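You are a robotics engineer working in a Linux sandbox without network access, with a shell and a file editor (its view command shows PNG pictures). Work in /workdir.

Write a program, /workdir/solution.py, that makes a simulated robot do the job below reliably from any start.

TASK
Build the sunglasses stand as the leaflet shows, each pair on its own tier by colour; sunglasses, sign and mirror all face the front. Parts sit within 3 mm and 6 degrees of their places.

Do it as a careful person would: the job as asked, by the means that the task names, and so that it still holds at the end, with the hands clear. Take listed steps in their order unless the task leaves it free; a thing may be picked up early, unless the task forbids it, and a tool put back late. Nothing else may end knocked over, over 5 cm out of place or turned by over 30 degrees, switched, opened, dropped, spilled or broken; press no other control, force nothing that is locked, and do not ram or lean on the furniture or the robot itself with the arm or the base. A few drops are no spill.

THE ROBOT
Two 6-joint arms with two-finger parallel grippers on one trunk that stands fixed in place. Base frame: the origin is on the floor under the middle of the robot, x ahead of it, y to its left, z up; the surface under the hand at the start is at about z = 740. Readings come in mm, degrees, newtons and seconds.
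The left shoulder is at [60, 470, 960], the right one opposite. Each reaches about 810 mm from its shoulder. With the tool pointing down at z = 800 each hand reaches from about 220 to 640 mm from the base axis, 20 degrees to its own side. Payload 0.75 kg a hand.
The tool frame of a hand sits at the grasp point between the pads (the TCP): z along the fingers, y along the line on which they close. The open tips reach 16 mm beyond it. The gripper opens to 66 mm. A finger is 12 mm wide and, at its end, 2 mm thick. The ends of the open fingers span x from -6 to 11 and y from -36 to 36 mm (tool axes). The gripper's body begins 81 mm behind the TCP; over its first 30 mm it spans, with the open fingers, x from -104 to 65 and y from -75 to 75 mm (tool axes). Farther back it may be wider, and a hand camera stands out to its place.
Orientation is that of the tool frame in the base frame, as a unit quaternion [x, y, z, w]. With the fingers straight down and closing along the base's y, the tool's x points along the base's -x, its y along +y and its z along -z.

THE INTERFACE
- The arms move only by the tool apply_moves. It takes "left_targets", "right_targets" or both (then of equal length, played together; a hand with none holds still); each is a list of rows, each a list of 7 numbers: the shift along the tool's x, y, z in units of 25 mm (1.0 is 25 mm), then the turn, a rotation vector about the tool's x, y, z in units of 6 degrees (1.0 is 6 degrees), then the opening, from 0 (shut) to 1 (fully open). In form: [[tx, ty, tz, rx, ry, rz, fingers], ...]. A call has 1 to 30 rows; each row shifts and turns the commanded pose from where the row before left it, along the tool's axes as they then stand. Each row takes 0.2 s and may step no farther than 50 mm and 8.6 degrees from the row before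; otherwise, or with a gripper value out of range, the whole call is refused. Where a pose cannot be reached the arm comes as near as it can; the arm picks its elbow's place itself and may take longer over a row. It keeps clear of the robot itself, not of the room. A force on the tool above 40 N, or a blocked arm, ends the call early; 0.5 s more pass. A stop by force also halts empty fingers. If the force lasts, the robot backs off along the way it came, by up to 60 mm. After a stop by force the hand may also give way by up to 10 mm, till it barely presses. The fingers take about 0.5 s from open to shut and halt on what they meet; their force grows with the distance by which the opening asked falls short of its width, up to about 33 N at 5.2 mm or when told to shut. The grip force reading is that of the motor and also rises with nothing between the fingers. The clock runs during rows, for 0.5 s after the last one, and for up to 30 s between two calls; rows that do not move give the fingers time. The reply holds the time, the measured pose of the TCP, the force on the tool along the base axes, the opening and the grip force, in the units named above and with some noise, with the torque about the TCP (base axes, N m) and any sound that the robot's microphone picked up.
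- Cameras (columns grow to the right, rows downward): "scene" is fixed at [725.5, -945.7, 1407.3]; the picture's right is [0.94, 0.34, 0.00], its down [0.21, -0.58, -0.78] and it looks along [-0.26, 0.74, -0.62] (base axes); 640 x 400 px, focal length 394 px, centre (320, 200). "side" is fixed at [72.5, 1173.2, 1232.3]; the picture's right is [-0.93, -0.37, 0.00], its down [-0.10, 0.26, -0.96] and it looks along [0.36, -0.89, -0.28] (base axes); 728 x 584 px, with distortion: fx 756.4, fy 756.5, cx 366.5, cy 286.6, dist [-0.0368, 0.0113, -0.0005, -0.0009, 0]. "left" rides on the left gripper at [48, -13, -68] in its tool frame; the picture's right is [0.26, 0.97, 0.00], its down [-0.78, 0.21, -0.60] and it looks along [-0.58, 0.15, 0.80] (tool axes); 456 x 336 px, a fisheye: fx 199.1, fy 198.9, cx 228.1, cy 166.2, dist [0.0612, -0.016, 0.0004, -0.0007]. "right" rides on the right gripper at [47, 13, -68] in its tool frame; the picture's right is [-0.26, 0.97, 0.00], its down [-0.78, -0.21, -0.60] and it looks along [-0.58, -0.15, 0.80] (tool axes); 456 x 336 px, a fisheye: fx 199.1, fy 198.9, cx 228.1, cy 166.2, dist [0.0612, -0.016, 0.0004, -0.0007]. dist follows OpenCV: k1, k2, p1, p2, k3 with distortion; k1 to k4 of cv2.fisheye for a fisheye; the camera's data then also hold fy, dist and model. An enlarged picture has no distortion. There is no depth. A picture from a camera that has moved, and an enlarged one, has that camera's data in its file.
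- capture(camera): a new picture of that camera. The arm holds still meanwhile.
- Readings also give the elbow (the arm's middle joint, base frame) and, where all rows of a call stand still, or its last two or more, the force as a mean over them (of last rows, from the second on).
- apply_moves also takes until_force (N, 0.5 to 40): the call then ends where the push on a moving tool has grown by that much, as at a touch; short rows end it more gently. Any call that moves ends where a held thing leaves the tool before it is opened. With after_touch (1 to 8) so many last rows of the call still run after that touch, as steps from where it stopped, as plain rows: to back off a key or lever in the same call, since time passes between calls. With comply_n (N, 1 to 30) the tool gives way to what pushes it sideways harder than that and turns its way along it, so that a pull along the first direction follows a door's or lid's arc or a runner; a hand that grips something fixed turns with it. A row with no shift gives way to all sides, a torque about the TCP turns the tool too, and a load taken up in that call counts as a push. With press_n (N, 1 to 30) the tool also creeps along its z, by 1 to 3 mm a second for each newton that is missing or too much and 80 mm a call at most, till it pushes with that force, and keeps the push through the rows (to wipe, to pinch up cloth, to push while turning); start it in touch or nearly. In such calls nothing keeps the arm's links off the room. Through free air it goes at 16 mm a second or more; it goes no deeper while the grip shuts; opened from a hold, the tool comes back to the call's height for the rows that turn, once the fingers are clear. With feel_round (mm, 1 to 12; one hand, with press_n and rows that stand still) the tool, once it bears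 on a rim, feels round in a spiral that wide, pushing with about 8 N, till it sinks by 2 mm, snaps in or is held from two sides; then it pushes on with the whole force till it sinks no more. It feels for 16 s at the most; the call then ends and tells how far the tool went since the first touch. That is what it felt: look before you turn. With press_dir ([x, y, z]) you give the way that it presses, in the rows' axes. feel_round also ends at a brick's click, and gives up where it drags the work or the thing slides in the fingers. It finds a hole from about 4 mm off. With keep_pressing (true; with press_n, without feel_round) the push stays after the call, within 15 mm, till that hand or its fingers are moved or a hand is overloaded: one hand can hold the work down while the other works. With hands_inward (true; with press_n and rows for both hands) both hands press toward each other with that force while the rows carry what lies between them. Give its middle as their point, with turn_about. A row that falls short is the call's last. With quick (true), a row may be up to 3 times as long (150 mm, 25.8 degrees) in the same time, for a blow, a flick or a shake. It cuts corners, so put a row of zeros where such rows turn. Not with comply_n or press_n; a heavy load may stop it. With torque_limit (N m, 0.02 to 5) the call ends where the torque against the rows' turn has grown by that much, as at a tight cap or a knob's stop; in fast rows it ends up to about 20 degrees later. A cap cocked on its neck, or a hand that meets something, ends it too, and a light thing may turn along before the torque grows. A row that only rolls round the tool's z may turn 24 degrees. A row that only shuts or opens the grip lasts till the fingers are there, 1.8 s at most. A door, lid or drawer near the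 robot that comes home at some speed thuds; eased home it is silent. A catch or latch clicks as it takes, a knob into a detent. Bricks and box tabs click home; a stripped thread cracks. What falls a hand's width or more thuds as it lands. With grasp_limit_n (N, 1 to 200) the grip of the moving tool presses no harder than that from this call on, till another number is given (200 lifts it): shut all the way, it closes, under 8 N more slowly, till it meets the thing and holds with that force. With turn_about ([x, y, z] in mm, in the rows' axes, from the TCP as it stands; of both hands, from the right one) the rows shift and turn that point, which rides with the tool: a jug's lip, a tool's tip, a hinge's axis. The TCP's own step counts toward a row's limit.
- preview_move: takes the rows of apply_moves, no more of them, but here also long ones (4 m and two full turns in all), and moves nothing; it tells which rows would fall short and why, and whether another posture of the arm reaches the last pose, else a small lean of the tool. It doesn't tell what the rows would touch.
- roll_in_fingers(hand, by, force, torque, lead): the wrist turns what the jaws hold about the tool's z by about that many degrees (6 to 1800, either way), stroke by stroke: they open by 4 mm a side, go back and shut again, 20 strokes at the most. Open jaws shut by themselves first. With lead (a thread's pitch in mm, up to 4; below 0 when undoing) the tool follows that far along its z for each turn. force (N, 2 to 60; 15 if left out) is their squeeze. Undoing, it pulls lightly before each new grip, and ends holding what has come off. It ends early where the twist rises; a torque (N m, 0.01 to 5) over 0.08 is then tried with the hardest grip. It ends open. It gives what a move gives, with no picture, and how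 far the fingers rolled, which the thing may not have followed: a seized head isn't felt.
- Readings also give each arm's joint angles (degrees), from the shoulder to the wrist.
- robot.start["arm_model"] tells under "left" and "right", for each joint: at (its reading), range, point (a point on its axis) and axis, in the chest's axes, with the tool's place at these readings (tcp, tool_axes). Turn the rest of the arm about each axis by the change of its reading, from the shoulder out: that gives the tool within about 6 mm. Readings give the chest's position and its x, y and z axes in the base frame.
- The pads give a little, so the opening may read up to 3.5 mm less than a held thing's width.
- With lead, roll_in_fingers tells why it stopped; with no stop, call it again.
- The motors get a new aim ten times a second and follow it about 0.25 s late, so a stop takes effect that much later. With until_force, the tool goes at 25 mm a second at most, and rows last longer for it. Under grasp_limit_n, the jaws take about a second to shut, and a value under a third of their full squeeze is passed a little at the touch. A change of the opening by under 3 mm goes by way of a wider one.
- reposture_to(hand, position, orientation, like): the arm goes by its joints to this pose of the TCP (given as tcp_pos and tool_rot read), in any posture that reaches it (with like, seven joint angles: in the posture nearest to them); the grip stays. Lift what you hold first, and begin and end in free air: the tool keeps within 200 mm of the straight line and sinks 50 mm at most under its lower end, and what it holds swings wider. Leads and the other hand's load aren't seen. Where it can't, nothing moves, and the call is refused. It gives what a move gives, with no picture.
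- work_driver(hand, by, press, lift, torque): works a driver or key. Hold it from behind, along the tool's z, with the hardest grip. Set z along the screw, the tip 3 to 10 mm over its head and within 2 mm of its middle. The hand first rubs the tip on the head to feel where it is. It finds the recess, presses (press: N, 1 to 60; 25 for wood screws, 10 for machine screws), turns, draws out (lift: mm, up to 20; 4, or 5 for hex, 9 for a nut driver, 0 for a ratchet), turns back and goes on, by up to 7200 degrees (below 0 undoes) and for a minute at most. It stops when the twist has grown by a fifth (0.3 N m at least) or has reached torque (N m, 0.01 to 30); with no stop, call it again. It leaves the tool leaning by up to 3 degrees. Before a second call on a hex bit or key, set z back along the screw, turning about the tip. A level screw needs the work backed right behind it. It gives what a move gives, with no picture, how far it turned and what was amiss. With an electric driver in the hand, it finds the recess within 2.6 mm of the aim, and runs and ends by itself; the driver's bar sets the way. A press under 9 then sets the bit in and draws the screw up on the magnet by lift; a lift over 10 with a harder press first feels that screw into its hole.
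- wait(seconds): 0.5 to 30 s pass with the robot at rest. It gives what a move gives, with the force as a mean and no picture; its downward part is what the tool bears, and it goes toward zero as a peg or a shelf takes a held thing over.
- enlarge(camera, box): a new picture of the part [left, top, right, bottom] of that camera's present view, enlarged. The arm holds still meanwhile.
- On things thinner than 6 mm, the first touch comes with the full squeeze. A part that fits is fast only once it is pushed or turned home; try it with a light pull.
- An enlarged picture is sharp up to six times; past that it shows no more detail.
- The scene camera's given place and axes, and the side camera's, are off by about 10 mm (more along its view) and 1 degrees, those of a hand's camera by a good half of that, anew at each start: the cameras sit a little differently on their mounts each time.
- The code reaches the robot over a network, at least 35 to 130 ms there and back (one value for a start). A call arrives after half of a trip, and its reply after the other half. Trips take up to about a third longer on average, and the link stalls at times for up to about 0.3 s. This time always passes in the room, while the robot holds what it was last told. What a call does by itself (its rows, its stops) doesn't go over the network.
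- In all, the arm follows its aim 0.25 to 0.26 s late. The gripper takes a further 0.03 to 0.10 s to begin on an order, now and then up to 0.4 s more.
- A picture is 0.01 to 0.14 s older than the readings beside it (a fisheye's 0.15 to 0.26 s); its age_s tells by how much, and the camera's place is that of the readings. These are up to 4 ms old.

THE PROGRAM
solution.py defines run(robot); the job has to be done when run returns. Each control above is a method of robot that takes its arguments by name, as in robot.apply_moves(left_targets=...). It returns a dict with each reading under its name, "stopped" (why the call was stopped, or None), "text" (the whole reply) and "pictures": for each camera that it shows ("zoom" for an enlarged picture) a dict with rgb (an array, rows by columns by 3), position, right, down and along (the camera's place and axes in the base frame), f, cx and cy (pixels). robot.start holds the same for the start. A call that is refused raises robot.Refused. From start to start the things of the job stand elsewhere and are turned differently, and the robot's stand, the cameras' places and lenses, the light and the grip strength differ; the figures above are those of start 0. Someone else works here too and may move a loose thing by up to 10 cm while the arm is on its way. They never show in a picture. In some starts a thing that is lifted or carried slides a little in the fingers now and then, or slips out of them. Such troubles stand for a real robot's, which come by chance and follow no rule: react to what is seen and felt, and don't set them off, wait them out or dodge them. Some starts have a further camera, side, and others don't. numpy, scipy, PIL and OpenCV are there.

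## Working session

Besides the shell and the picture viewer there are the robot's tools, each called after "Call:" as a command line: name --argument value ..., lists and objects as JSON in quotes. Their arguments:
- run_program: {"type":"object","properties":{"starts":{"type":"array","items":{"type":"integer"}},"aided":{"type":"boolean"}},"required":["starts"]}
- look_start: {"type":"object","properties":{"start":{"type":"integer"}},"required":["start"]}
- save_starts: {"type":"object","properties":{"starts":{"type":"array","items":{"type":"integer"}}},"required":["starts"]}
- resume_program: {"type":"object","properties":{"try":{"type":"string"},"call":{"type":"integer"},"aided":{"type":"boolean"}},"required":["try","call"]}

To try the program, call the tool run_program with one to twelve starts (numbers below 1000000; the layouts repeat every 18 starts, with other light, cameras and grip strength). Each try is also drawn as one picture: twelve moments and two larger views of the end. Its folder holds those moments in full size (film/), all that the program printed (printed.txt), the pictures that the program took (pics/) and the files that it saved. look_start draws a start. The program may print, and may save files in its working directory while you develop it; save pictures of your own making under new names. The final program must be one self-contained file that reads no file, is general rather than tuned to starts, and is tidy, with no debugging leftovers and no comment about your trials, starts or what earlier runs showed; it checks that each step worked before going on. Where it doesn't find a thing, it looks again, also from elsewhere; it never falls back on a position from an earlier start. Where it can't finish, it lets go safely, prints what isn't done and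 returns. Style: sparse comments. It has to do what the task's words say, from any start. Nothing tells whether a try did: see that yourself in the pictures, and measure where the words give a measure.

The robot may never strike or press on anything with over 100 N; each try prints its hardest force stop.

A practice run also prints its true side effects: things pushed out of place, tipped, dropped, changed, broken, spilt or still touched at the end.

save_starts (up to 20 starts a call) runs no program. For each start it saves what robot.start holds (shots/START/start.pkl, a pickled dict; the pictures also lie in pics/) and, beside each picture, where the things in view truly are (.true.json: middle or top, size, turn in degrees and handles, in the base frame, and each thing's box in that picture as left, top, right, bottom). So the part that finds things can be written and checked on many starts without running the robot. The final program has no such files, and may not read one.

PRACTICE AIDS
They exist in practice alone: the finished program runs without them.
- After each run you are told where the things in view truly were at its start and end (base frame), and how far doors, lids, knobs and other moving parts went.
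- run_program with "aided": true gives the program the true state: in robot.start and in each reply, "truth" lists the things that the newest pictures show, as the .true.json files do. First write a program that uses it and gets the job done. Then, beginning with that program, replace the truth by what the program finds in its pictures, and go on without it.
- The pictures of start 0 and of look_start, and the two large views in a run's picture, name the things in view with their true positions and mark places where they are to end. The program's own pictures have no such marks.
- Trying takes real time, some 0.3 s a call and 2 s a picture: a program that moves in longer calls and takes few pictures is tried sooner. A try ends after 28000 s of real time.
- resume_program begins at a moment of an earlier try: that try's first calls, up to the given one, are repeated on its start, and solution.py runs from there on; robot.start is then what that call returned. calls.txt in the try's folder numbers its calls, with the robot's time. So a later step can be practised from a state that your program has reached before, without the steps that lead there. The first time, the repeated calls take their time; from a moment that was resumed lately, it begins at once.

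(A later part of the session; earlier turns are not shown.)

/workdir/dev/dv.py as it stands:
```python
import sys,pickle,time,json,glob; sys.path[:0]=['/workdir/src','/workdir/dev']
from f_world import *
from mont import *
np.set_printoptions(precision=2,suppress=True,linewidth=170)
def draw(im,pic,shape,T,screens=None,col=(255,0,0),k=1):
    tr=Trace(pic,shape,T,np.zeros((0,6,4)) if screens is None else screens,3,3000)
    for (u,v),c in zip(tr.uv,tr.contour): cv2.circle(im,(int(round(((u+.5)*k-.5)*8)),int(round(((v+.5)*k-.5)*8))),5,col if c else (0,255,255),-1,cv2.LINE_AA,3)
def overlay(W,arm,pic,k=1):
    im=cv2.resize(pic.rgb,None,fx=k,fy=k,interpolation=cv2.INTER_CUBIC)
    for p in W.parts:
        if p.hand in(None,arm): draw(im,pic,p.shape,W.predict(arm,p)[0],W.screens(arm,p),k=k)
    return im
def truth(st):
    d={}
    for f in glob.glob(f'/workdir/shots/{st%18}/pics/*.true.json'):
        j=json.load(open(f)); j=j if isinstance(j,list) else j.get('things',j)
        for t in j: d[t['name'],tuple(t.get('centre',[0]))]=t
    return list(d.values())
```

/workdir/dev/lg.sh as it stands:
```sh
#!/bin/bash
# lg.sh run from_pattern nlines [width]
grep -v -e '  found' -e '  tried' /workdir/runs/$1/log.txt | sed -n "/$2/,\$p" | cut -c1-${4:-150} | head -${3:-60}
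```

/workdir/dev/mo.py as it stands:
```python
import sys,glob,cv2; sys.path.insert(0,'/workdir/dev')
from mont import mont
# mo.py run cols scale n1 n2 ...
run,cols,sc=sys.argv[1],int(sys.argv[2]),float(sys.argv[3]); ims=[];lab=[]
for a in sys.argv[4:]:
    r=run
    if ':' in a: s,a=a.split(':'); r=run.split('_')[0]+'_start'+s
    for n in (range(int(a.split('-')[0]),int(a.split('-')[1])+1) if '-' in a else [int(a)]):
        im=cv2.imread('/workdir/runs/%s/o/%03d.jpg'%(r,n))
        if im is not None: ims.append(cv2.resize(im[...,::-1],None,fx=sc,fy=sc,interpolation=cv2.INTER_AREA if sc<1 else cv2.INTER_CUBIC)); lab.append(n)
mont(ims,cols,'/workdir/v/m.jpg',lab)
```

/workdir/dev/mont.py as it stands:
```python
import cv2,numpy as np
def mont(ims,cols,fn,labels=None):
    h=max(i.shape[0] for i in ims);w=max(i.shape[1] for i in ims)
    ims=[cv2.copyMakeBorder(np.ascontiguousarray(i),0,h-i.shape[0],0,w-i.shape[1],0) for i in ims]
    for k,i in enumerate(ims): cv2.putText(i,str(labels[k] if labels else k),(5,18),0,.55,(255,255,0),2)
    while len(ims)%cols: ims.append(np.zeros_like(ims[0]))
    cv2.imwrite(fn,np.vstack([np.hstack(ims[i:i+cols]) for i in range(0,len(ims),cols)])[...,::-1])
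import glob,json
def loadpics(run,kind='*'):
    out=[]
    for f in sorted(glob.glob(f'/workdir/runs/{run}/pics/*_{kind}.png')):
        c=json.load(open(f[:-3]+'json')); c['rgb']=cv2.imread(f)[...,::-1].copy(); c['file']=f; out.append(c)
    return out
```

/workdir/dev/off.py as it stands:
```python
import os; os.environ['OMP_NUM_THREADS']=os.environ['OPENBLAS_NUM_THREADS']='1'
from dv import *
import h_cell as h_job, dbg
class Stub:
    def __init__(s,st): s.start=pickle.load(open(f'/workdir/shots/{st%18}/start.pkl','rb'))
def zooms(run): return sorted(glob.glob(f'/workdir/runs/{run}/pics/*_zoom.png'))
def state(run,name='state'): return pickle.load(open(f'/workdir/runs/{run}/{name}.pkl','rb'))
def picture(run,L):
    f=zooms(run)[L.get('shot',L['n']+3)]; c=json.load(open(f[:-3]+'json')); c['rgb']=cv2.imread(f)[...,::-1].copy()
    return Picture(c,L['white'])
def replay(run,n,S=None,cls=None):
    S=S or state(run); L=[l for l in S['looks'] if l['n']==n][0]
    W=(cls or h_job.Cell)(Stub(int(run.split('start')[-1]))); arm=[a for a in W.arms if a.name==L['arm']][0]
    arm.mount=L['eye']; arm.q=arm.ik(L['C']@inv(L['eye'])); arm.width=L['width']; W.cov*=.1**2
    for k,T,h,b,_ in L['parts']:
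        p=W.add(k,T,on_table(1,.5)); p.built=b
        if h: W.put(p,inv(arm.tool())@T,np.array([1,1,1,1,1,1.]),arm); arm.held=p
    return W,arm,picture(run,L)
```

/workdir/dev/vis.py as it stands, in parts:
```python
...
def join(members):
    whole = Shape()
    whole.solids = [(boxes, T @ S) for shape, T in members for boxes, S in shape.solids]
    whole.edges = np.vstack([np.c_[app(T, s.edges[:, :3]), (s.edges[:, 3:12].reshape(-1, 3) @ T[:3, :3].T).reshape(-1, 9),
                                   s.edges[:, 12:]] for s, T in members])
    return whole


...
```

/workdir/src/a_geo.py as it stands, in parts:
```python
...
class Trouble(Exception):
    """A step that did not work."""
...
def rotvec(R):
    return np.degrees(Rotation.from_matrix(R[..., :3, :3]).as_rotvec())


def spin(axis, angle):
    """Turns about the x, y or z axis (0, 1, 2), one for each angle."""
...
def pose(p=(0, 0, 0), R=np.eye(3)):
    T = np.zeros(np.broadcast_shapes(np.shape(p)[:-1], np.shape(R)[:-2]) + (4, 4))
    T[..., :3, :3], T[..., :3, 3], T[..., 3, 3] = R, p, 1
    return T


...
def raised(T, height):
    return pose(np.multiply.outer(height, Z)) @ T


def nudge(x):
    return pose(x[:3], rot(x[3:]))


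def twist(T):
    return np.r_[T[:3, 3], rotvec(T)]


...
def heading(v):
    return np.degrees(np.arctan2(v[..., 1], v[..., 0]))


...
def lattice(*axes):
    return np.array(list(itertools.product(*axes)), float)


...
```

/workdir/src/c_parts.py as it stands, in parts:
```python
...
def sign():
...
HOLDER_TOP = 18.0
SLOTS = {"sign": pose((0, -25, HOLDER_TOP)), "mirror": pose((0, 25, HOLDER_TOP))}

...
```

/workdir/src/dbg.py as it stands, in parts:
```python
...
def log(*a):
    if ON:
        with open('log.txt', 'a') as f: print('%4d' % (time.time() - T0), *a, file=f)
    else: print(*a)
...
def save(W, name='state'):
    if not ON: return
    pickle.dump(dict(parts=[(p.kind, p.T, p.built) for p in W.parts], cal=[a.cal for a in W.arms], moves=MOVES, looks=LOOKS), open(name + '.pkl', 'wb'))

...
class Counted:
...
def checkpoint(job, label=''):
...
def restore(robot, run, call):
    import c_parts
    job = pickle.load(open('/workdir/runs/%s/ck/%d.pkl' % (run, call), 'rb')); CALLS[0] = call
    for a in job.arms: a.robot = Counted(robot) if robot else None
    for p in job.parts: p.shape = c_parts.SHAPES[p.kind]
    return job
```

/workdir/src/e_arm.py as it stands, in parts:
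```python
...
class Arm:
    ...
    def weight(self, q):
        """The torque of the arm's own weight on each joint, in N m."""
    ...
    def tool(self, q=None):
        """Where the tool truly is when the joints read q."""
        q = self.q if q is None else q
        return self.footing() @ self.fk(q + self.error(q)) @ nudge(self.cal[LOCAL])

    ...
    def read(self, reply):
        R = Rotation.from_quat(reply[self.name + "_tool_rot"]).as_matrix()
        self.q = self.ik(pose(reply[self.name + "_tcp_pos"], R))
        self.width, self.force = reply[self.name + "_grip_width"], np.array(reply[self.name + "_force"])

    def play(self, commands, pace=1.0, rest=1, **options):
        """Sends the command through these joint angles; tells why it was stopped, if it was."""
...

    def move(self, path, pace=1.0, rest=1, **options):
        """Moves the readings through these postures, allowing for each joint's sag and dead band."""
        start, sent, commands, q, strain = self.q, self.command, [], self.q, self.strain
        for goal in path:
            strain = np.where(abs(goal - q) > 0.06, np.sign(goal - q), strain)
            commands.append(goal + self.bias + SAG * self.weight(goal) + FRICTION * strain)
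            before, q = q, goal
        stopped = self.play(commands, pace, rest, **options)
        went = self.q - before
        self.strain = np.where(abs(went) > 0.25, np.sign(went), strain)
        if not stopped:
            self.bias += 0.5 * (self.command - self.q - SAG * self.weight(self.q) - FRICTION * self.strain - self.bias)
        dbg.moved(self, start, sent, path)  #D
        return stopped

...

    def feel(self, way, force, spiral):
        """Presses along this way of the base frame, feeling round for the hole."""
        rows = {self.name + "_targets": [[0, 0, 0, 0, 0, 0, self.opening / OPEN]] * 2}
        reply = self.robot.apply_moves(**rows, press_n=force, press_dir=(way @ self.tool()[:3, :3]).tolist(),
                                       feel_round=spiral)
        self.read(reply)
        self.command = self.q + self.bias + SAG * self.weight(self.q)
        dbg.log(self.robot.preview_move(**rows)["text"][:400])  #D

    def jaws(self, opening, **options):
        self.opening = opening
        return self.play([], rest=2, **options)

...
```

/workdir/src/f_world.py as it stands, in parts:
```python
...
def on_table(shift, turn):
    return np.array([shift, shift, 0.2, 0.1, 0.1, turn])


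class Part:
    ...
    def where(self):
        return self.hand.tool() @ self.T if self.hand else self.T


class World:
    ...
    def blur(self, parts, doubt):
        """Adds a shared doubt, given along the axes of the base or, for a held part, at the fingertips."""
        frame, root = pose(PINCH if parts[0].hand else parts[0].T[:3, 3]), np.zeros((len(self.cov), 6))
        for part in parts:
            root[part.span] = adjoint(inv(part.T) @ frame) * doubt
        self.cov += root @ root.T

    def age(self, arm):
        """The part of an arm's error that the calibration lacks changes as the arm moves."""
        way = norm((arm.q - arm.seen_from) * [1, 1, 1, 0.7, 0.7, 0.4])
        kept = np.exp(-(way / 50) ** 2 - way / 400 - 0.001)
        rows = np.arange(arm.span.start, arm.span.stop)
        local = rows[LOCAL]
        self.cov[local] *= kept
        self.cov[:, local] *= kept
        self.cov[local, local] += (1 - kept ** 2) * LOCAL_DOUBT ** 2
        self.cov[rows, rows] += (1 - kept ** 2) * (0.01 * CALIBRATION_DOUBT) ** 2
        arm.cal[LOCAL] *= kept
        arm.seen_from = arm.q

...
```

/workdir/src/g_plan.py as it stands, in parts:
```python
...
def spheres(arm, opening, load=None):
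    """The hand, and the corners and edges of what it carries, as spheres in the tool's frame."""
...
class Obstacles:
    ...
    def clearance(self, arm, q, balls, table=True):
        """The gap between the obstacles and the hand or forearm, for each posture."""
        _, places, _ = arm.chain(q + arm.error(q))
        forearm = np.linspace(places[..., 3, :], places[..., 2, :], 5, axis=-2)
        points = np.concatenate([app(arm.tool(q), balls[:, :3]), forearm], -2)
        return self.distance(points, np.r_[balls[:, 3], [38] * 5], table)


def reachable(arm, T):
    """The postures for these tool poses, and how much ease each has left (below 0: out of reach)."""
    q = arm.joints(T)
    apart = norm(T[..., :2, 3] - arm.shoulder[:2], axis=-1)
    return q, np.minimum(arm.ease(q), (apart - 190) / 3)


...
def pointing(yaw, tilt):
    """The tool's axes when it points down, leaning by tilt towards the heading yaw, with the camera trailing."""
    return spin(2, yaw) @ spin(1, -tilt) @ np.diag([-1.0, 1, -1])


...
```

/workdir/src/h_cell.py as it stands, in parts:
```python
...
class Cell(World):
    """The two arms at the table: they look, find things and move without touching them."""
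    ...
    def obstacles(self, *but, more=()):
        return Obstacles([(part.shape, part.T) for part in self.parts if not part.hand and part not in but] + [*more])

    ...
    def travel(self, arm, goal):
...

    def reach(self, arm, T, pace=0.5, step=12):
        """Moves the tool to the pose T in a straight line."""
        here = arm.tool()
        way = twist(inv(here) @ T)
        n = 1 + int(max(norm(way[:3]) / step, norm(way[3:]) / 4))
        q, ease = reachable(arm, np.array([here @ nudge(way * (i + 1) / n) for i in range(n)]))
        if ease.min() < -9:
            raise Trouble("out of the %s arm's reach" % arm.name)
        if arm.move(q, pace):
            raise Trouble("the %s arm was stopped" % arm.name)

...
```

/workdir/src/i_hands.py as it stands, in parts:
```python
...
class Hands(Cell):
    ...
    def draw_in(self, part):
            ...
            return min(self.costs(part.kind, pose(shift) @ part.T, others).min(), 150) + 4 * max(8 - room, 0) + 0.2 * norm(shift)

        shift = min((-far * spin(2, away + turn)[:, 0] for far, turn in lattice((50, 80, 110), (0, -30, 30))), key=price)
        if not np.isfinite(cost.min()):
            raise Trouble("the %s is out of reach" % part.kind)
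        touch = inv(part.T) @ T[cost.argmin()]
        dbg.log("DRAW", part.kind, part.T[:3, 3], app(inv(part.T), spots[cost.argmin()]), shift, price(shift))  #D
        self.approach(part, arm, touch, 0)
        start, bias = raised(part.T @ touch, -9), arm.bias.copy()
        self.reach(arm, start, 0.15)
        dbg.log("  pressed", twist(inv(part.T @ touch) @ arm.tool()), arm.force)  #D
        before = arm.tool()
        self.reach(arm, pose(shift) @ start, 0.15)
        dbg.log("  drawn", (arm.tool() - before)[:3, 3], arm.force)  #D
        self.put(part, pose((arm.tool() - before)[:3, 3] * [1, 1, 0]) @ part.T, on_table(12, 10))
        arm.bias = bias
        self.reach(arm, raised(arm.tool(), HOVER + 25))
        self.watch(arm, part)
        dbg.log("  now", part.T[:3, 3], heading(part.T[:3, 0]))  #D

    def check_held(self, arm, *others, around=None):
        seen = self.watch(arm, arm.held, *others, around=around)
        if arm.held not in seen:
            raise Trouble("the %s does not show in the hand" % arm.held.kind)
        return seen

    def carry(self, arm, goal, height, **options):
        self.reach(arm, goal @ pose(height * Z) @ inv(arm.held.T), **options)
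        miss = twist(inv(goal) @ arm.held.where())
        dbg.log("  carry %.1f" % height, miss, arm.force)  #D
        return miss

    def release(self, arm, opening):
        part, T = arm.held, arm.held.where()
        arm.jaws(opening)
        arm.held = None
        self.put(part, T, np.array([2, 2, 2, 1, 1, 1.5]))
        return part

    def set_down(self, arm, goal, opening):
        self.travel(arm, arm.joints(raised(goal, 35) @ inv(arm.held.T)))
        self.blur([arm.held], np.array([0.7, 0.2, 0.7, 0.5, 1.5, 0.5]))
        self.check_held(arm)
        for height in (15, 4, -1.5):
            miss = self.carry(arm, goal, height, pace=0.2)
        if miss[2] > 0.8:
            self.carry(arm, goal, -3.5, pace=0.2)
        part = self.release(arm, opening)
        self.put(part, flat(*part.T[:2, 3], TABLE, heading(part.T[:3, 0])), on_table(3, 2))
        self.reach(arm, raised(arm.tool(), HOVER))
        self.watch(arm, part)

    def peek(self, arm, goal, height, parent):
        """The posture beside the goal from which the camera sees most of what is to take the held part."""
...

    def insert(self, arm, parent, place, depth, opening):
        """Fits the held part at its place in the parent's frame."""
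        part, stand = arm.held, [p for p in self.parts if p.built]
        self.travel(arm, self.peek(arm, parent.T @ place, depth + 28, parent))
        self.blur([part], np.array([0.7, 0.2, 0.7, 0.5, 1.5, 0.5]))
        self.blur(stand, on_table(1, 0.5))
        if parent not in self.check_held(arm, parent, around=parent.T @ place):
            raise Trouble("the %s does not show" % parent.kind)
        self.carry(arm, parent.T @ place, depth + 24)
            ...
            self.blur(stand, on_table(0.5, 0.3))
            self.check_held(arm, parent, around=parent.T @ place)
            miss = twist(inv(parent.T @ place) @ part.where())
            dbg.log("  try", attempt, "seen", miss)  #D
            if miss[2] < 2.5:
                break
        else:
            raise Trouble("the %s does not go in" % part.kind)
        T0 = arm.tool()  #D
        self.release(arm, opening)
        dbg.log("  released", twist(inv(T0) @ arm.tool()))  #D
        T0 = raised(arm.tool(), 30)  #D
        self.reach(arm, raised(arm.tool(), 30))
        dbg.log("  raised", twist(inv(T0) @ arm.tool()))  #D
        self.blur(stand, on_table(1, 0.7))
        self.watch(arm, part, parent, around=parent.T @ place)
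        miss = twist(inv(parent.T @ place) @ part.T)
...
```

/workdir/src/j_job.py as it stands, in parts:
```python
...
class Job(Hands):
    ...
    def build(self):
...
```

View /workdir/v/m.jpg

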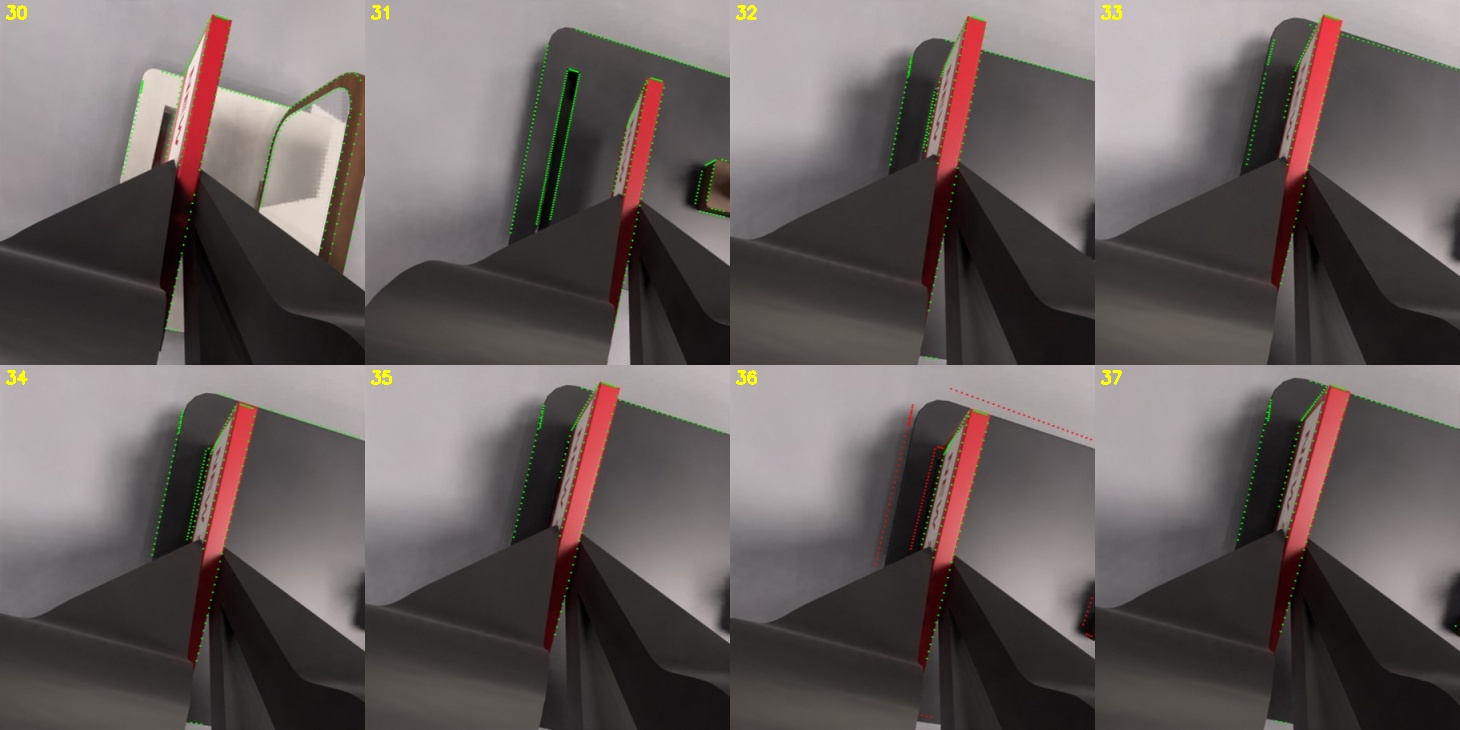

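```bash
cd /workdir/src; python - <<'E'
s=open('e_arm.py').read()
a=s.index("    def feel(self"); b=s.index("    def jaws(self")
s=s[:a]+s[b:]
s=s.replace("def move(self, path, pace=1.0, rest=1, **options):","def move(self, path, pace=1.0, touching=False):")
s=s.replace("stopped = self.play(commands, pace, rest, **options)","stopped = self.play(commands, pace)")
s=s.replace('''        if not stopped:
            self.bias +=''','''        if not (stopped or touching):
            self.bias +=''')
open('e_arm.py','w').write(s)
s=open('h_cell.py').read()
s=s.replace("def reach(self, arm, T, pace=0.5, step=12):","def reach(self, arm, T, pace=0.5, touching=False):").replace("norm(way[:3]) / step","norm(way[:3]) / 12").replace("if arm.move(q, pace):","if arm.move(q, pace, touching):")
open('h_cell.py','w').write(s)
s=open('i_hands.py').read()
a=s.index("    def carry(self"); b=s.index("    def release(self")
s=s[:a]+'''    def carry(self, arm, goal, pace=0.2, touching=False):
        """Takes the held part to a pose; tells by how much the readings miss it."""
        self.reach(arm, goal @ inv(arm.held.T), pace, touching)
        miss = twist(inv(goal) @ arm.held.where())
        dbg.log("  carry", "T" if touching else " ", miss, arm.force)  #D
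        return miss

    def align(self, arm, goal, within):
        for _ in range(6):
            if norm(self.carry(arm, goal)[:2]) < within:
                break

'''+s[b:]
s=s.replace('''        for height in (15, 4, -1.5):
            miss = self.carry(arm, goal, height, pace=0.2)
        if miss[2] > 0.8:
            self.carry(arm, goal, -3.5, pace=0.2)
''','''        self.carry(arm, raised(goal, 8))
        self.carry(arm, raised(goal, -3), touching=True)
''')
s=s.replace("start, bias = raised(part.T @ touch, -9), arm.bias.copy()","start = raised(part.T @ touch, -9)").replace("        arm.bias = bias\n","").replace("self.reach(arm, start, 0.15)","self.reach(arm, start, 0.15, True)").replace("self.reach(arm, pose(shift) @ start, 0.15)","self.reach(arm, pose(shift) @ start, 0.15, True)")
a=s.index("    def insert(self"); b=s.index("        T0 = arm.tool()  #D")
s=s[:a]+'''    def enter_slot(self, arm, goal, depth):
        """Dips one corner of a tab into its slot, slides it against two walls and rights it there."""
        half = TABS[arm.held.kind]

        def leaning(signs, x, y, z, pitch, roll):
            corner = np.r_[signs * half, -depth]
            R = spin(1, signs[0] * np.degrees(pitch / half[0] / 2)) @ spin(0, -signs[1] * roll)
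            return goal @ pose(np.r_[signs * (half + [x, y]), z], R) @ pose(-corner)

        def ease(signs):
            q, ease = reachable(arm, leaning(signs, -4, -half[1], 0, 8, 20)[None] @ inv(arm.held.T))
            return min(ease[0], self.obstacles().clearance(arm, q, spheres(arm, arm.width))[0])

        signs = max(lattice((1, -1), (1, -1)), key=ease)
        self.carry(arm, leaning(signs, -4, -half[1], 10, 8, 20), 0.5)
        self.align(arm, leaning(signs, -4, -half[1], 3, 8, 20), 1.2)
        for stage in ((-4, -half[1], -2.5, 8, 20), (-4, 1.5, -4, 8, 16), (-4, 1, -4.5, 8, 3), (2.5, 0.5, -5, 8, 0),
                      (1.5, 0, -8, 4, 0)):
            self.carry(arm, leaning(signs, *stage), 0.1, True)

    def enter_over(self, arm, goal, depth):
        self.carry(arm, raised(goal, depth + 6))
        self.align(arm, raised(goal, depth + 2), 0.7)
        self.carry(arm, raised(goal, max(depth - 6, -1)), 0.1, True)

    def insert(self, arm, parent, place, depth, opening):
        """Fits the held part at its place in the parent's frame."""
        part, stand = arm.held, [p for p in self.parts if p.built]
        for attempt in range(6):
            self.travel(arm, self.peek(arm, parent.T @ place, depth + 28, parent))
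            self.blur([part], np.array([0.7, 0.1, 0.7, 0.2, 1.5, 0.2]))
            self.blur(stand, on_table(1, 0.5))
            if parent not in self.check_held(arm, parent, around=parent.T @ place):
                raise Trouble("the %s does not show" % parent.kind)
            self.carry(arm, raised(parent.T @ place, depth + 22), 0.5)
            self.carry(arm, raised(parent.T @ place, depth + 12))
            self.check_held(arm, parent, around=parent.T @ place)
            goal = parent.T @ place
            dbg.checkpoint(self, "enter")  #D
            (self.enter_slot if part.kind in TABS else self.enter_over)(arm, goal, depth)
            height = (part.where() - goal)[2, 3]
            if height < depth - 2.5:
                self.carry(arm, raised(goal, -3), 0.15, True)
            self.blur([part], np.array([0.7, 0.1, 0.7, 0.3, 2, 0.3]))
            self.shake(arm)
            self.check_held(arm, parent, around=goal)
            miss = twist(inv(parent.T @ place) @ part.where())
            dbg.log("  try", attempt, "height %.1f" % height, "seen", miss)  #D
            if miss[2] < 2.5:
                break
            self.carry(arm, raised(part.where(), depth + 22 - miss[2]))
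        else:
            raise Trouble("the %s does not go in" % part.kind)
'''+s[b:]
s=s.replace("self.shake(arm)","self.age(arm, 0.3)")
open('i_hands.py','w').write(s)
s=open('f_world.py').read()
s=s.replace('''    def age(self, arm):
        """The part of an arm's error that the calibration lacks changes as the arm moves."""''','''    def age(self, arm, kept=1.0):
        """The part of an arm's error that the calibration lacks changes as the arm moves or bears a load."""''')
s=s.replace("kept = np.exp(-(way / 50)","kept *= np.exp(-(way / 50)")
open('f_world.py','w').write(s)
s=open('c_parts.py').read()
s=s.replace("SLOTS = {",'TABS = {"sign": np.array([40, 2.5]), "mirror": np.array([18, 3])}\nSLOTS = {')
open('c_parts.py','w').write(s)
E
cat > ../dev/res.py <<'E'
from j_job import *
import json
def run(robot):
    r,c=open('/workdir/dev/res.txt').read().split()
    job=dbg.restore(robot,r,int(c))
    try: job.build()
    except Trouble as t: print('Not done:',t)
    finally: dbg.save(job)
E
cat > ../dev/use.sh <<'E'
#!/bin/bash
# use.sh module [run call]
sed -i "s/^from .* import run/from $1 import run/" /workdir/solution.py; [ -n "$2" ] && echo "$2 $3" > /workdir/dev/res.txt; true
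E
chmod +x ../dev/use.sh; ../dev/use.sh res 015_start54 91
```

```text
(no output)
```

Call:
resume_program --try "015_start54" --call 91

```text
start 54: the program ran to its end; ended at 304 s after 102 calls; force stops 0; side effects: cs sign is still touched; picture: runs/016_start54/film.png
truly, at the start (base frame, mm): stand plinth middle [432.0, -114.0, 777.0], turned 70.0 degrees; tier beam middle [685.0, -315.0, 752.0], turned -149.0 degrees; grooved bar middle [727.0, -490.0, 747.0], turned -98.0 degrees; temple bar middle [511.0, -484.0, 748.0], turned -90.0 degrees; show sunglasses middle [337.0, 263.0, 762.0], turned -73.0 degrees; stand post middle [311.0, -253.0, 786.0], turned 85.0 degrees; tier beam middle [334.0, -310.0, 752.0], turned -89.0 degrees; grooved bar middle [480.0, -278.0, 747.0], turned 46.0 degrees; temple bar middle [555.0, -509.0, 748.0], turned 90.0 degrees; show sunglasses middle [348.0, 71.0, 761.0], turned -99.0 degrees; stand post middle [287.0, -41.0, 786.0], turned -117.0 degrees; tier beam middle [299.0, -452.0, 752.0], turned 156.0 degrees; grooved bar middle [678.0, -131.0, 747.0], turned 77.0 degrees; temple bar middle [623.0, -507.0, 748.0], turned -94.0 degrees; show sunglasses middle [490.0, 115.0, 763.0], turned -97.0 degrees; stand post middle [586.0, -17.0, 786.0], turned 136.0 degrees
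truly, at the end (base frame, mm): stand plinth middle [354.0, -18.0, 777.0], turned 69.0 degrees; tier beam middle [685.0, -315.0, 752.0], turned -149.0 degrees; grooved bar middle [727.0, -490.0, 747.0], turned -98.0 degrees; temple bar middle [511.0, -484.0, 748.0], turned -90.0 degrees; show sunglasses middle [337.0, 263.0, 762.0], turned -73.0 degrees; stand post middle [311.0, -253.0, 786.0], turned 85.0 degrees; tier beam middle [334.0, -310.0, 752.0], turned -89.0 degrees; grooved bar middle [480.0, -278.0, 747.0], turned 46.0 degrees; temple bar middle [555.0, -509.0, 748.0], turned 90.0 degrees; show sunglasses middle [463.0, 420.0, 761.0], turned -14.0 degrees; stand post middle [584.0, -143.0, 786.0], turned -23.0 degrees; tier beam middle [299.0, -452.0, 752.0], turned 156.0 degrees; grooved bar middle [678.0, -131.0, 747.0], turned 77.0 degrees; temple bar middle [623.0, -507.0, 748.0], turned -94.0 degrees; show sunglasses middle [494.0, 114.0, 763.0], turned -98.0 degrees; stand post middle [586.0, -17.0, 786.0], turned 136.0 degrees
Not done: the sign does not go in
```

```bash
cd /workdir/dev; ./lg.sh 016_start54 "held" 56 130; python mo.py 016_start54 4 0.8 4-11
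```

```text
  80   held [-0.2  0.  -1.4  0.1  0.2  0. ]
  86 L4 l sign[0.57 0.53 0.91 n89 s2.0] plinth[0.66 0.61 0.90 n272 s1.6]
  87   carry   [ 0.5  1.1  0.6 -0.4 -0.3 -0.2] [-7.1  5.4  1.5]
  87   carry   [ 0.5 -1.1  0.6  0.2 -0.  -0. ] [-6.8  6.8  2.4]
  88 L5 l sign[0.59 0.55 0.92 n89 s1.0] plinth[0.60 0.40 0.62 n57 s0.3]
  88 CHECKPOINT 107 enter
  90   carry   [-0.3  3.2 -4.2  0.2 -0.  -0.2] [ 6.7 -5.8 -4.9]
  90   carry   [-0.1 -1.7  1.5 -0.4 -0.1  0.2] [ 1.5 -0.8  1.8]
  91   carry   [ 0.2 -1.   1.5  0.1 -0.2  0.1] [-4.9  4.6  2.1]
  92   carry T [-2.3 -5.2  5.2 -0.5  0.4  0.1] [-5.7  4.8  6.5]
  94   carry T [-1.8 -7.4  6.2 -1.4  0.6  0. ] [-4.1  4.5  5.9]
  97   carry T [-1.1 -5.5  8.6 -1.4  0.5  0. ] [-4.6  4.4  5.2]
  98   carry T [-5.8 -2.7  9.1 -1.3  0.7 -0.6] [-5.5  4.1  6.9]
 100   carry T [-5.8 -2.8 11.3 -1.   1.1 -0.1] [-6.4  4.7  7.8]
 101 L6 l sign[0.62 0.57 0.93 n89 s1.3] plinth[0.62 0.44 0.79 n52 s0.2]
 101   try 0 height 15.5 seen [-0.7 -3.3 15.3 -1.2  1.1  0. ]
 102   carry   [-2.3 -0.8 -1.2 -0.4  0.2 -0.2] [ 6.9 -6.8 -3.9]
 104 L7 l sign[0.59 0.55 0.95 n90 s0.5] plinth[0.65 0.59 0.88 n266 s1.0]
 105   carry   [-0.4 -0.3  4.  -0.1 -0.3 -0.1] [-7.2  7.   1. ]
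 106   carry   [-1.3  0.6  0.9 -0.2  0.1 -0.2] [0.6 0.6 1. ]
 107 L8 l sign[0.63 0.57 0.94 n90 s0.3] plinth[0.65 0.54 0.68 n73 s0.6]
 107 CHECKPOINT 122 enter
 109   carry   [ 0.3  3.6 -3.8  0.5 -0.3  0. ] [ 6.7 -6.  -4.3]
 110   carry   [-0.2 -2.8  2.8 -0.5  0.2  0.1] [-3.2  3.   2.4]
 110   carry   [-0.2 -0.5  0.8 -0.1  0.3  0. ] [-3.9  4.   2.3]
 111   carry T [-2.4 -2.7  3.8 -0.   0.3 -0. ] [-5.   6.9  5.7]
 113   carry T [-0.2 -2.4  2.3 -0.3  0.3 -0.1] [-4.1  2.6  3.8]
 117   carry T [ 0.7 -1.   1.9 -0.5 -0.   0.2] [-6.9  5.1  2.5]
 119   carry T [-2.3  0.2  1.3 -0.5  0.1 -0.2] [-6.   3.1  1.9]
 120   carry T [-0.9  0.8  1.8 -0.1 -0.3 -0.2] [-5.6  5.8  2.4]
 121   carry T [-0.5 -2.6  7.2 -0.2  0.2  0.3] [-9.8 10.2  8. ]
 122 L9 l sign[0.69 0.57 0.96 n73 s1.2] plinth[0.62 0.46 0.75 n53 s0.8]
 122   try 1 height 5.8 seen [ 1.1 -1.9  3.6 -0.3  1.4 -0.1]
 125   carry   [-0.7  3.  -5.   0.7 -0.3  0. ] [-0.1 -1.3 -3.9]
 127 L10 l sign[0.60 0.56 0.96 n89 s0.8] plinth[0.64 0.59 0.88 n270 s0.9]
 128   carry   [-0.7  0.2  4.8 -0.5 -0.3  0. ] [-7.7  6.5  1.4]
 129   carry   [ 0.1 -2.3  4.1 -0.6  0.1  0.3] [-4.7  4.3  1.9]
 130 L11 l sign[0.61 0.57 0.96 n89 s0.7] plinth[0.62 0.41 0.78 n54 s0.7]
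 130 CHECKPOINT 138 enter
 132   carry   [-0.4  3.9 -3.9  0.8  0.2 -0. ] [ 6.5 -6.3 -4.6]
 133   carry   [-0.9 -0.5  1.8 -0.2  0.   0.2] [1.8 0.  1.7]
 134   carry T [-2.4 -1.7  3.6  0.1  0.3  0.1] [-6.5  6.8  5.5]
 135   carry T [-0.7 -2.5  2.4 -0.3  0.3 -0.3] [-5.1  3.6  3.5]
 139   carry T [ 0.3 -1.2  1.5 -0.2  0.3 -0.3] [-7.   5.7  2.1]
 140   carry T [-2.2 -0.6  3.  -0.2 -0.  -0.3] [-3.6  2.   1.6]
 141   carry T [-1.3 -0.3  2.3 -0.3  0.2 -0.3] [-5.4  6.5  2.1]
 143   carry T [-0.6 -2.4  7.1 -0.3  0.7 -0.1] [-8.1 10.   7.9]
 143 L12 l sign[0.71 0.57 0.96 n73 s0.7] plinth[0.64 0.48 0.74 n53 s1.0]
 143   try 2 height 6.4 seen [ 1.3 -1.9  3.5 -0.3  0.9 -0.3]
 146   carry   [ 0.4  3.8 -5.9  0.6 -0.5 -0.3] [ 5.6 -5.3 -3.4]
 149 L13 l sign[0.61 0.57 0.96 n90 s1.0] plinth[0.65 0.59 0.89 n248 s0.6]
 150   carry   [-1.8 -1.1  5.1 -0.6 -0.1 -0.1] [-7.8  6.9  0.7]
 152   carry   [ 0.3 -2.2  3.3 -0.3  0.4  0.2] [ 1.6 -1.4  1.3]
 152 L14 l sign[0.61 0.56 0.95 n90 s0.6] plinth[0.62 0.42 0.90 n52 s0.5]
 152 CHECKPOINT 153 enter
 154   carry   [ 0.9  4.  -4.3  0.5 -0.5 -0. ] [ 6.2 -5.8 -4.6]
```

View /workdir/v/m.jpg

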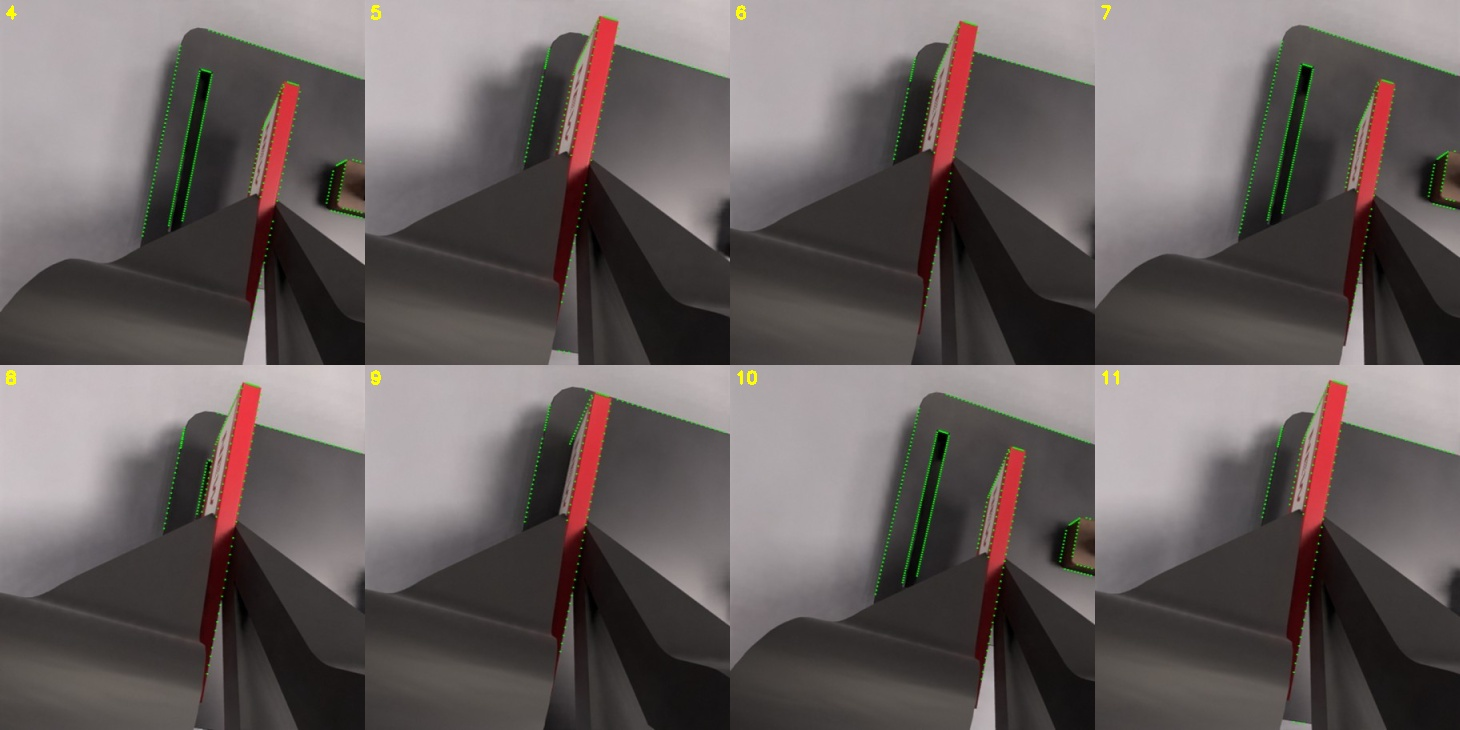

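```bash
cd /workdir/dev; export OMP_NUM_THREADS=1 OPENBLAS_NUM_THREADS=1; cat > w8.py <<'E'
from off import *
import matplotlib
E
cat > w8.py <<'E'
from off import *
np.set_printoptions(precision=2)
for r in ['010_start28','010_start29','012_start46','013_start30','013_start31','013_start33','014_start54','014_start71','016_start54']:
    S=state(r)
    for a in('left','right'):
        M=[m for m in S['moves'] if m['arm']==a]
        if len(M)<12: continue
        out=[]
        for j in range(6):
            A=[];y=[]
            for m in M:
                before=m['path'][-2] if len(m['path'])>1 else m['start']
                d=m['q'][j]-m['start'][j]; d2=m['path'][-1][j]-before[j]
                if abs(d)>.4 and d*d2>0 and abs(d2)>.2 and abs(m['force'][2])<5.5: A.append([1,m['tau'][j] if j in(1,2) else 0,np.sign(d)]); y.append(m['cmd'][j]-m['q'][j])
            A=np.array(A);y=np.array(y); x=np.linalg.solve(A.T@A+1e-3*np.eye(3),A.T@y); out.append('%5.2f %5.2f %4.2f ~%.2f'%(*x,(y-A@x).std()))
        print(r[:3]+r[-2:],a[0],len(M),' | '.join(out))
E
python w8.py
```

```text
01028 r 27  0.00  0.00 -0.01 ~0.19 |  1.02 -0.23 0.77 ~0.22 | -0.89  0.37 0.24 ~0.53 | -0.01  0.00 0.31 ~0.33 | -0.31  0.00 0.09 ~0.36 | -0.14  0.00 0.11 ~0.23
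01029 l 18 -0.17  0.00 -0.06 ~0.38 |  0.72 -0.15 0.75 ~0.39 |  2.76 -0.79 0.37 ~0.62 |  0.61  0.00 0.16 ~0.64 | -0.06  0.00 0.26 ~0.41 | -0.53  0.00 0.17 ~0.52
01029 r 28  0.03  0.00 -0.11 ~0.14 |  0.65 -0.18 0.78 ~0.31 | -0.23  0.12 0.15 ~0.74 | -0.08  0.00 0.31 ~0.43 | -0.32  0.00 0.06 ~0.42 |  0.08  0.00 0.14 ~0.33
01246 l 48 -0.36  0.00 -0.18 ~0.40 |  0.52 -0.09 0.56 ~0.39 | -2.11  0.45 0.39 ~0.41 |  0.88  0.00 -0.03 ~0.51 |  0.10  0.00 0.18 ~0.30 | -0.51  0.00 -0.10 ~0.52
01246 r 75  0.01  0.00 -0.03 ~0.25 |  0.55 -0.19 0.68 ~0.32 |  0.68 -0.17 0.21 ~0.74 | -0.36  0.00 0.06 ~0.34 | -0.18  0.00 0.14 ~0.40 |  0.08  0.00 0.04 ~0.32
01330 l 17 -0.08  0.00 -0.02 ~0.39 |  0.25 -0.09 0.60 ~0.37 |  1.27 -0.42 0.33 ~0.68 |  0.70  0.00 0.01 ~0.36 | -0.03  0.00 0.34 ~0.56 | -0.39  0.00 0.06 ~0.43
01330 r 14  0.21  0.00 -0.06 ~0.25 |  0.65 -0.17 0.67 ~0.20 |  1.90 -0.52 -0.07 ~0.56 | -0.54  0.00 -0.24 ~0.49 | -0.25  0.00 0.20 ~0.40 |  0.21  0.00 -0.14 ~0.33
01331 l 15 -0.08  0.00 0.07 ~0.37 |  0.33 -0.10 0.58 ~0.24 |  0.65 -0.25 0.25 ~0.39 |  0.85  0.00 0.01 ~0.52 |  0.04  0.00 0.25 ~0.31 | -0.46  0.00 0.15 ~0.47
01331 r 15 -0.00  0.00 -0.04 ~0.20 |  0.91 -0.21 0.80 ~0.16 |  0.51 -0.14 0.22 ~0.28 |  0.04  0.00 0.16 ~0.39 | -0.20  0.00 0.13 ~0.18 | -0.09  0.00 -0.03 ~0.21
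01333 l 15 -0.23  0.00 -0.05 ~0.40 |  0.39 -0.08 0.72 ~0.23 |  1.03 -0.40 0.47 ~0.29 |  0.97  0.00 0.14 ~0.59 |  0.12  0.00 0.31 ~0.41 | -0.74  0.00 0.15 ~0.62
01333 r 15  0.10  0.00 -0.06 ~0.14 |  1.00 -0.22 0.76 ~0.20 | -0.33  0.10 0.15 ~0.50 | -0.18  0.00 -0.04 ~0.38 | -0.19  0.00 0.03 ~0.29 |  0.10  0.00 -0.06 ~0.28
01454 l 81 -0.17  0.00 -0.07 ~0.58 |  0.88 -0.12 0.88 ~0.37 |  0.48 -0.25 0.40 ~0.54 |  0.40  0.00 0.18 ~0.51 |  0.18  0.00 0.20 ~0.36 | -0.21  0.00 0.20 ~0.54
01454 r 32  0.26  0.00 -0.00 ~0.54 |  1.01 -0.20 0.82 ~0.24 |  0.64 -0.19 0.24 ~0.42 |  0.26  0.00 0.41 ~0.51 | -0.14  0.00 0.32 ~0.30 |  0.01  0.00 -0.00 ~0.39
01471 l 30 -0.24  0.00 -0.14 ~0.46 |  0.88 -0.19 0.89 ~0.40 |  0.62 -0.18 0.44 ~0.66 |  0.81  0.00 0.25 ~0.42 | -0.05  0.00 0.33 ~0.38 | -0.35  0.00 0.25 ~0.49
01471 r 35  0.11  0.00 -0.01 ~0.48 |  1.14 -0.21 0.85 ~0.32 | -1.62  0.39 0.50 ~0.59 |  0.02  0.00 -0.01 ~0.46 |  0.07  0.00 0.28 ~0.38 |  0.05  0.00 0.03 ~0.28
01654 l 78  0.03  0.00 0.12 ~0.13 |  0.11 -0.03 1.00 ~0.22 |  1.26 -0.46 0.35 ~0.34 |  0.36  0.00 0.20 ~0.29 | -0.01  0.00 0.21 ~0.30 | -0.33  0.00 0.20 ~0.35
```

```bash
cd /workdir/dev; export OMP_NUM_THREADS=1 OPENBLAS_NUM_THREADS=1; cat > w9.py <<'E'
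from off import *
from scipy.optimize import least_squares
np.set_printoptions(precision=2)
for r in ['010_start29','012_start46','014_start54','014_start71']:
    S=state(r); W=h_job.Cell(Stub(int(r.split('start')[1])))
    for arm in W.arms:
        M=[m for m in S['moves'] if m['arm']==arm.name and abs(m['force'][2])<5.5]
        if r=='012_start46': M=M[:25]
        cmd=np.array([m['cmd'] for m in M]); q=np.array([m['q'] for m in M]); tau=np.array([m['tau'] for m in M])
        d=q-np.array([m['start'] for m in M]); d2=np.array([m['path'][-1]-(m['path'][-2] if len(m['path'])>1 else m['start']) for m in M])
        ok=(abs(d)>.4)&(d*d2>0)&(abs(d2)>.2); T0=arm.fk(S['moves'][[m['arm'] for m in S['moves']].index(arm.name)]['start'])
        def res(x,raw=False):
            c=arm.ik(T0@nudge(x[:6])@inv(T0)@arm.fk(cmd)); e=((c-q+180)%360-180-x[6:12]*np.sign(d)-x[12:18]*tau)
            return e if raw else np.r_[(e*ok).ravel(),x[:6]*.02,x[12:]*.1]
        x=least_squares(res,np.zeros(18),loss='soft_l1',f_scale=.3).x; e=res(x,True)
        print(r[:3]+r[-2:],arm.name[0],'D',x[:6],'to down',rotvec(T0[:3,:3].T@np.diag([-1.,1,-1])),'\n      f',x[6:12],'sag',x[13:17],'sd',np.array([e[ok[:,j],j].std() for j in range(6)]))
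E
python w9.py
```

```text
01029 r D [ 0.41  0.44 -4.47 -0.45 -0.59 -0.04] to down [-0.38 -0.62  0.1 ] 
      f [-0.02  0.75  0.41  0.03  0.19  0.03] sag [-0.13 -0.12 -0.97  0.  ] sd [0.1  0.3  0.63 0.17 0.38 0.31]
01029 l D [  0.32  -2.53 -10.67   1.23  -0.81   0.28] to down [ 0.92 -0.81 -0.13] 
      f [0.05 0.73 0.43 0.26 0.2  0.19] sag [-0.14 -0.15  0.43 -0.71] sd [0.16 0.35 0.4  0.14 0.27 0.19]
01246 r D [ 0.11  0.77 -5.1  -0.59 -0.65  0.07] to down [-0.52 -0.51  0.09] 
      f [-0.03  0.78  0.58  0.12  0.19  0.06] sag [-0.14 -0.15  1.57 -0.25] sd [0.26 0.4  0.68 0.13 0.33 0.24]
01246 l D [  0.49  -1.42 -11.26   1.21  -0.74   0.05] to down [ 0.84 -0.75 -0.23] 
      f [-0.04  0.69  0.5   0.12  0.19  0.13] sag [-0.14 -0.12 -1.98 -1.4 ] sd [0.14 0.27 0.36 0.14 0.23 0.2 ]
01454 r D [-0.7   0.04 -6.87 -0.34 -1.11  0.02] to down [ 0.1  -0.78  0.08] 
      f [0.04 0.78 0.32 0.11 0.28 0.1 ] sag [-0.16 -0.12 -0.29 -0.47] sd [0.49 0.25 0.38 0.14 0.28 0.24]
01454 l D [  0.7   -1.24 -14.52   1.42  -1.1    0.14] to down [ 1.18 -0.61 -0.34] 
      f [0.11 0.91 0.31 0.17 0.16 0.1 ] sag [-0.16 -0.15 -0.51 -1.3 ] sd [0.19 0.25 0.38 0.22 0.23 0.25]
01471 r D [ 0.71  0.68 -5.4  -0.5  -0.93  0.01] to down [-0.35 -0.69  0.11] 
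      f [0.02 0.81 0.54 0.1  0.2  0.06] sag [-0.14 -0.11  0.1  -1.15] sd [0.49 0.34 0.52 0.18 0.33 0.16]
01471 l D [ 1.11  0.39 -8.96  1.18 -0.63  0.19] to down [ 1.11 -0.57 -0.2 ] 
      f [-0.03  0.88  0.43  0.13  0.19  0.12] sag [-0.14 -0.13 -1.14 -0.98] sd [0.19 0.28 0.49 0.15 0.31 0.26]
```

```bash
cd /workdir/dev; cat > x2.py <<'E'
from j_job import *
import pickle
def run(robot):
    robot=dbg.Counted(robot); job=Job(robot); out=[]; rng=np.random.default_rng(1)
    for arm in job.arms:
        T=arm.fk(arm.home)
        r=robot.reposture_to(hand=arm.name,position=T[:3,3].tolist(),orientation=Rotation.from_matrix(T[:3,:3]).as_quat().tolist(),like=np.insert(arm.home,2,0).tolist())
        arm.read(r); arm.command=arm.home.copy(); dbg.log(arm.name,r['time_s'],(arm.home-arm.q).round(2).tolist(),r['text'][-200:].replace('\n',' '))
    for arm in job.arms:
        for p,tilt in(((360,0,900),10),((380,arm.side*330,900),0),((340,-arm.side*30,1060),35)):
            T0=pose(p,pointing(heading(np.array(p)-arm.shoulder),tilt))
            def go(c,pace,tag):
                s,q=arm.command.copy(),arm.q.copy(); arm.play([c],pace); out.append((arm.name,tag,pace,s,q,c,arm.q.copy(),arm.weight(arm.q),arm.force))
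            q0=arm.ik(T0); go(q0,1,'far')
            for i in range(22):
                amp=[1.6,1.0,2.5,6][i%4]
                go(q0+amp*rng.uniform(-1,1,6)*[.5,1,.8,.6,.6,.6],[.1,.2,.5][i%3],'small')
                if i%5==4: go(arm.command,1,'still')
        arm.play([arm.home])
    pickle.dump(out,open('joint.pkl','wb'))
E
./use.sh x2
```

```text
(no output)
```

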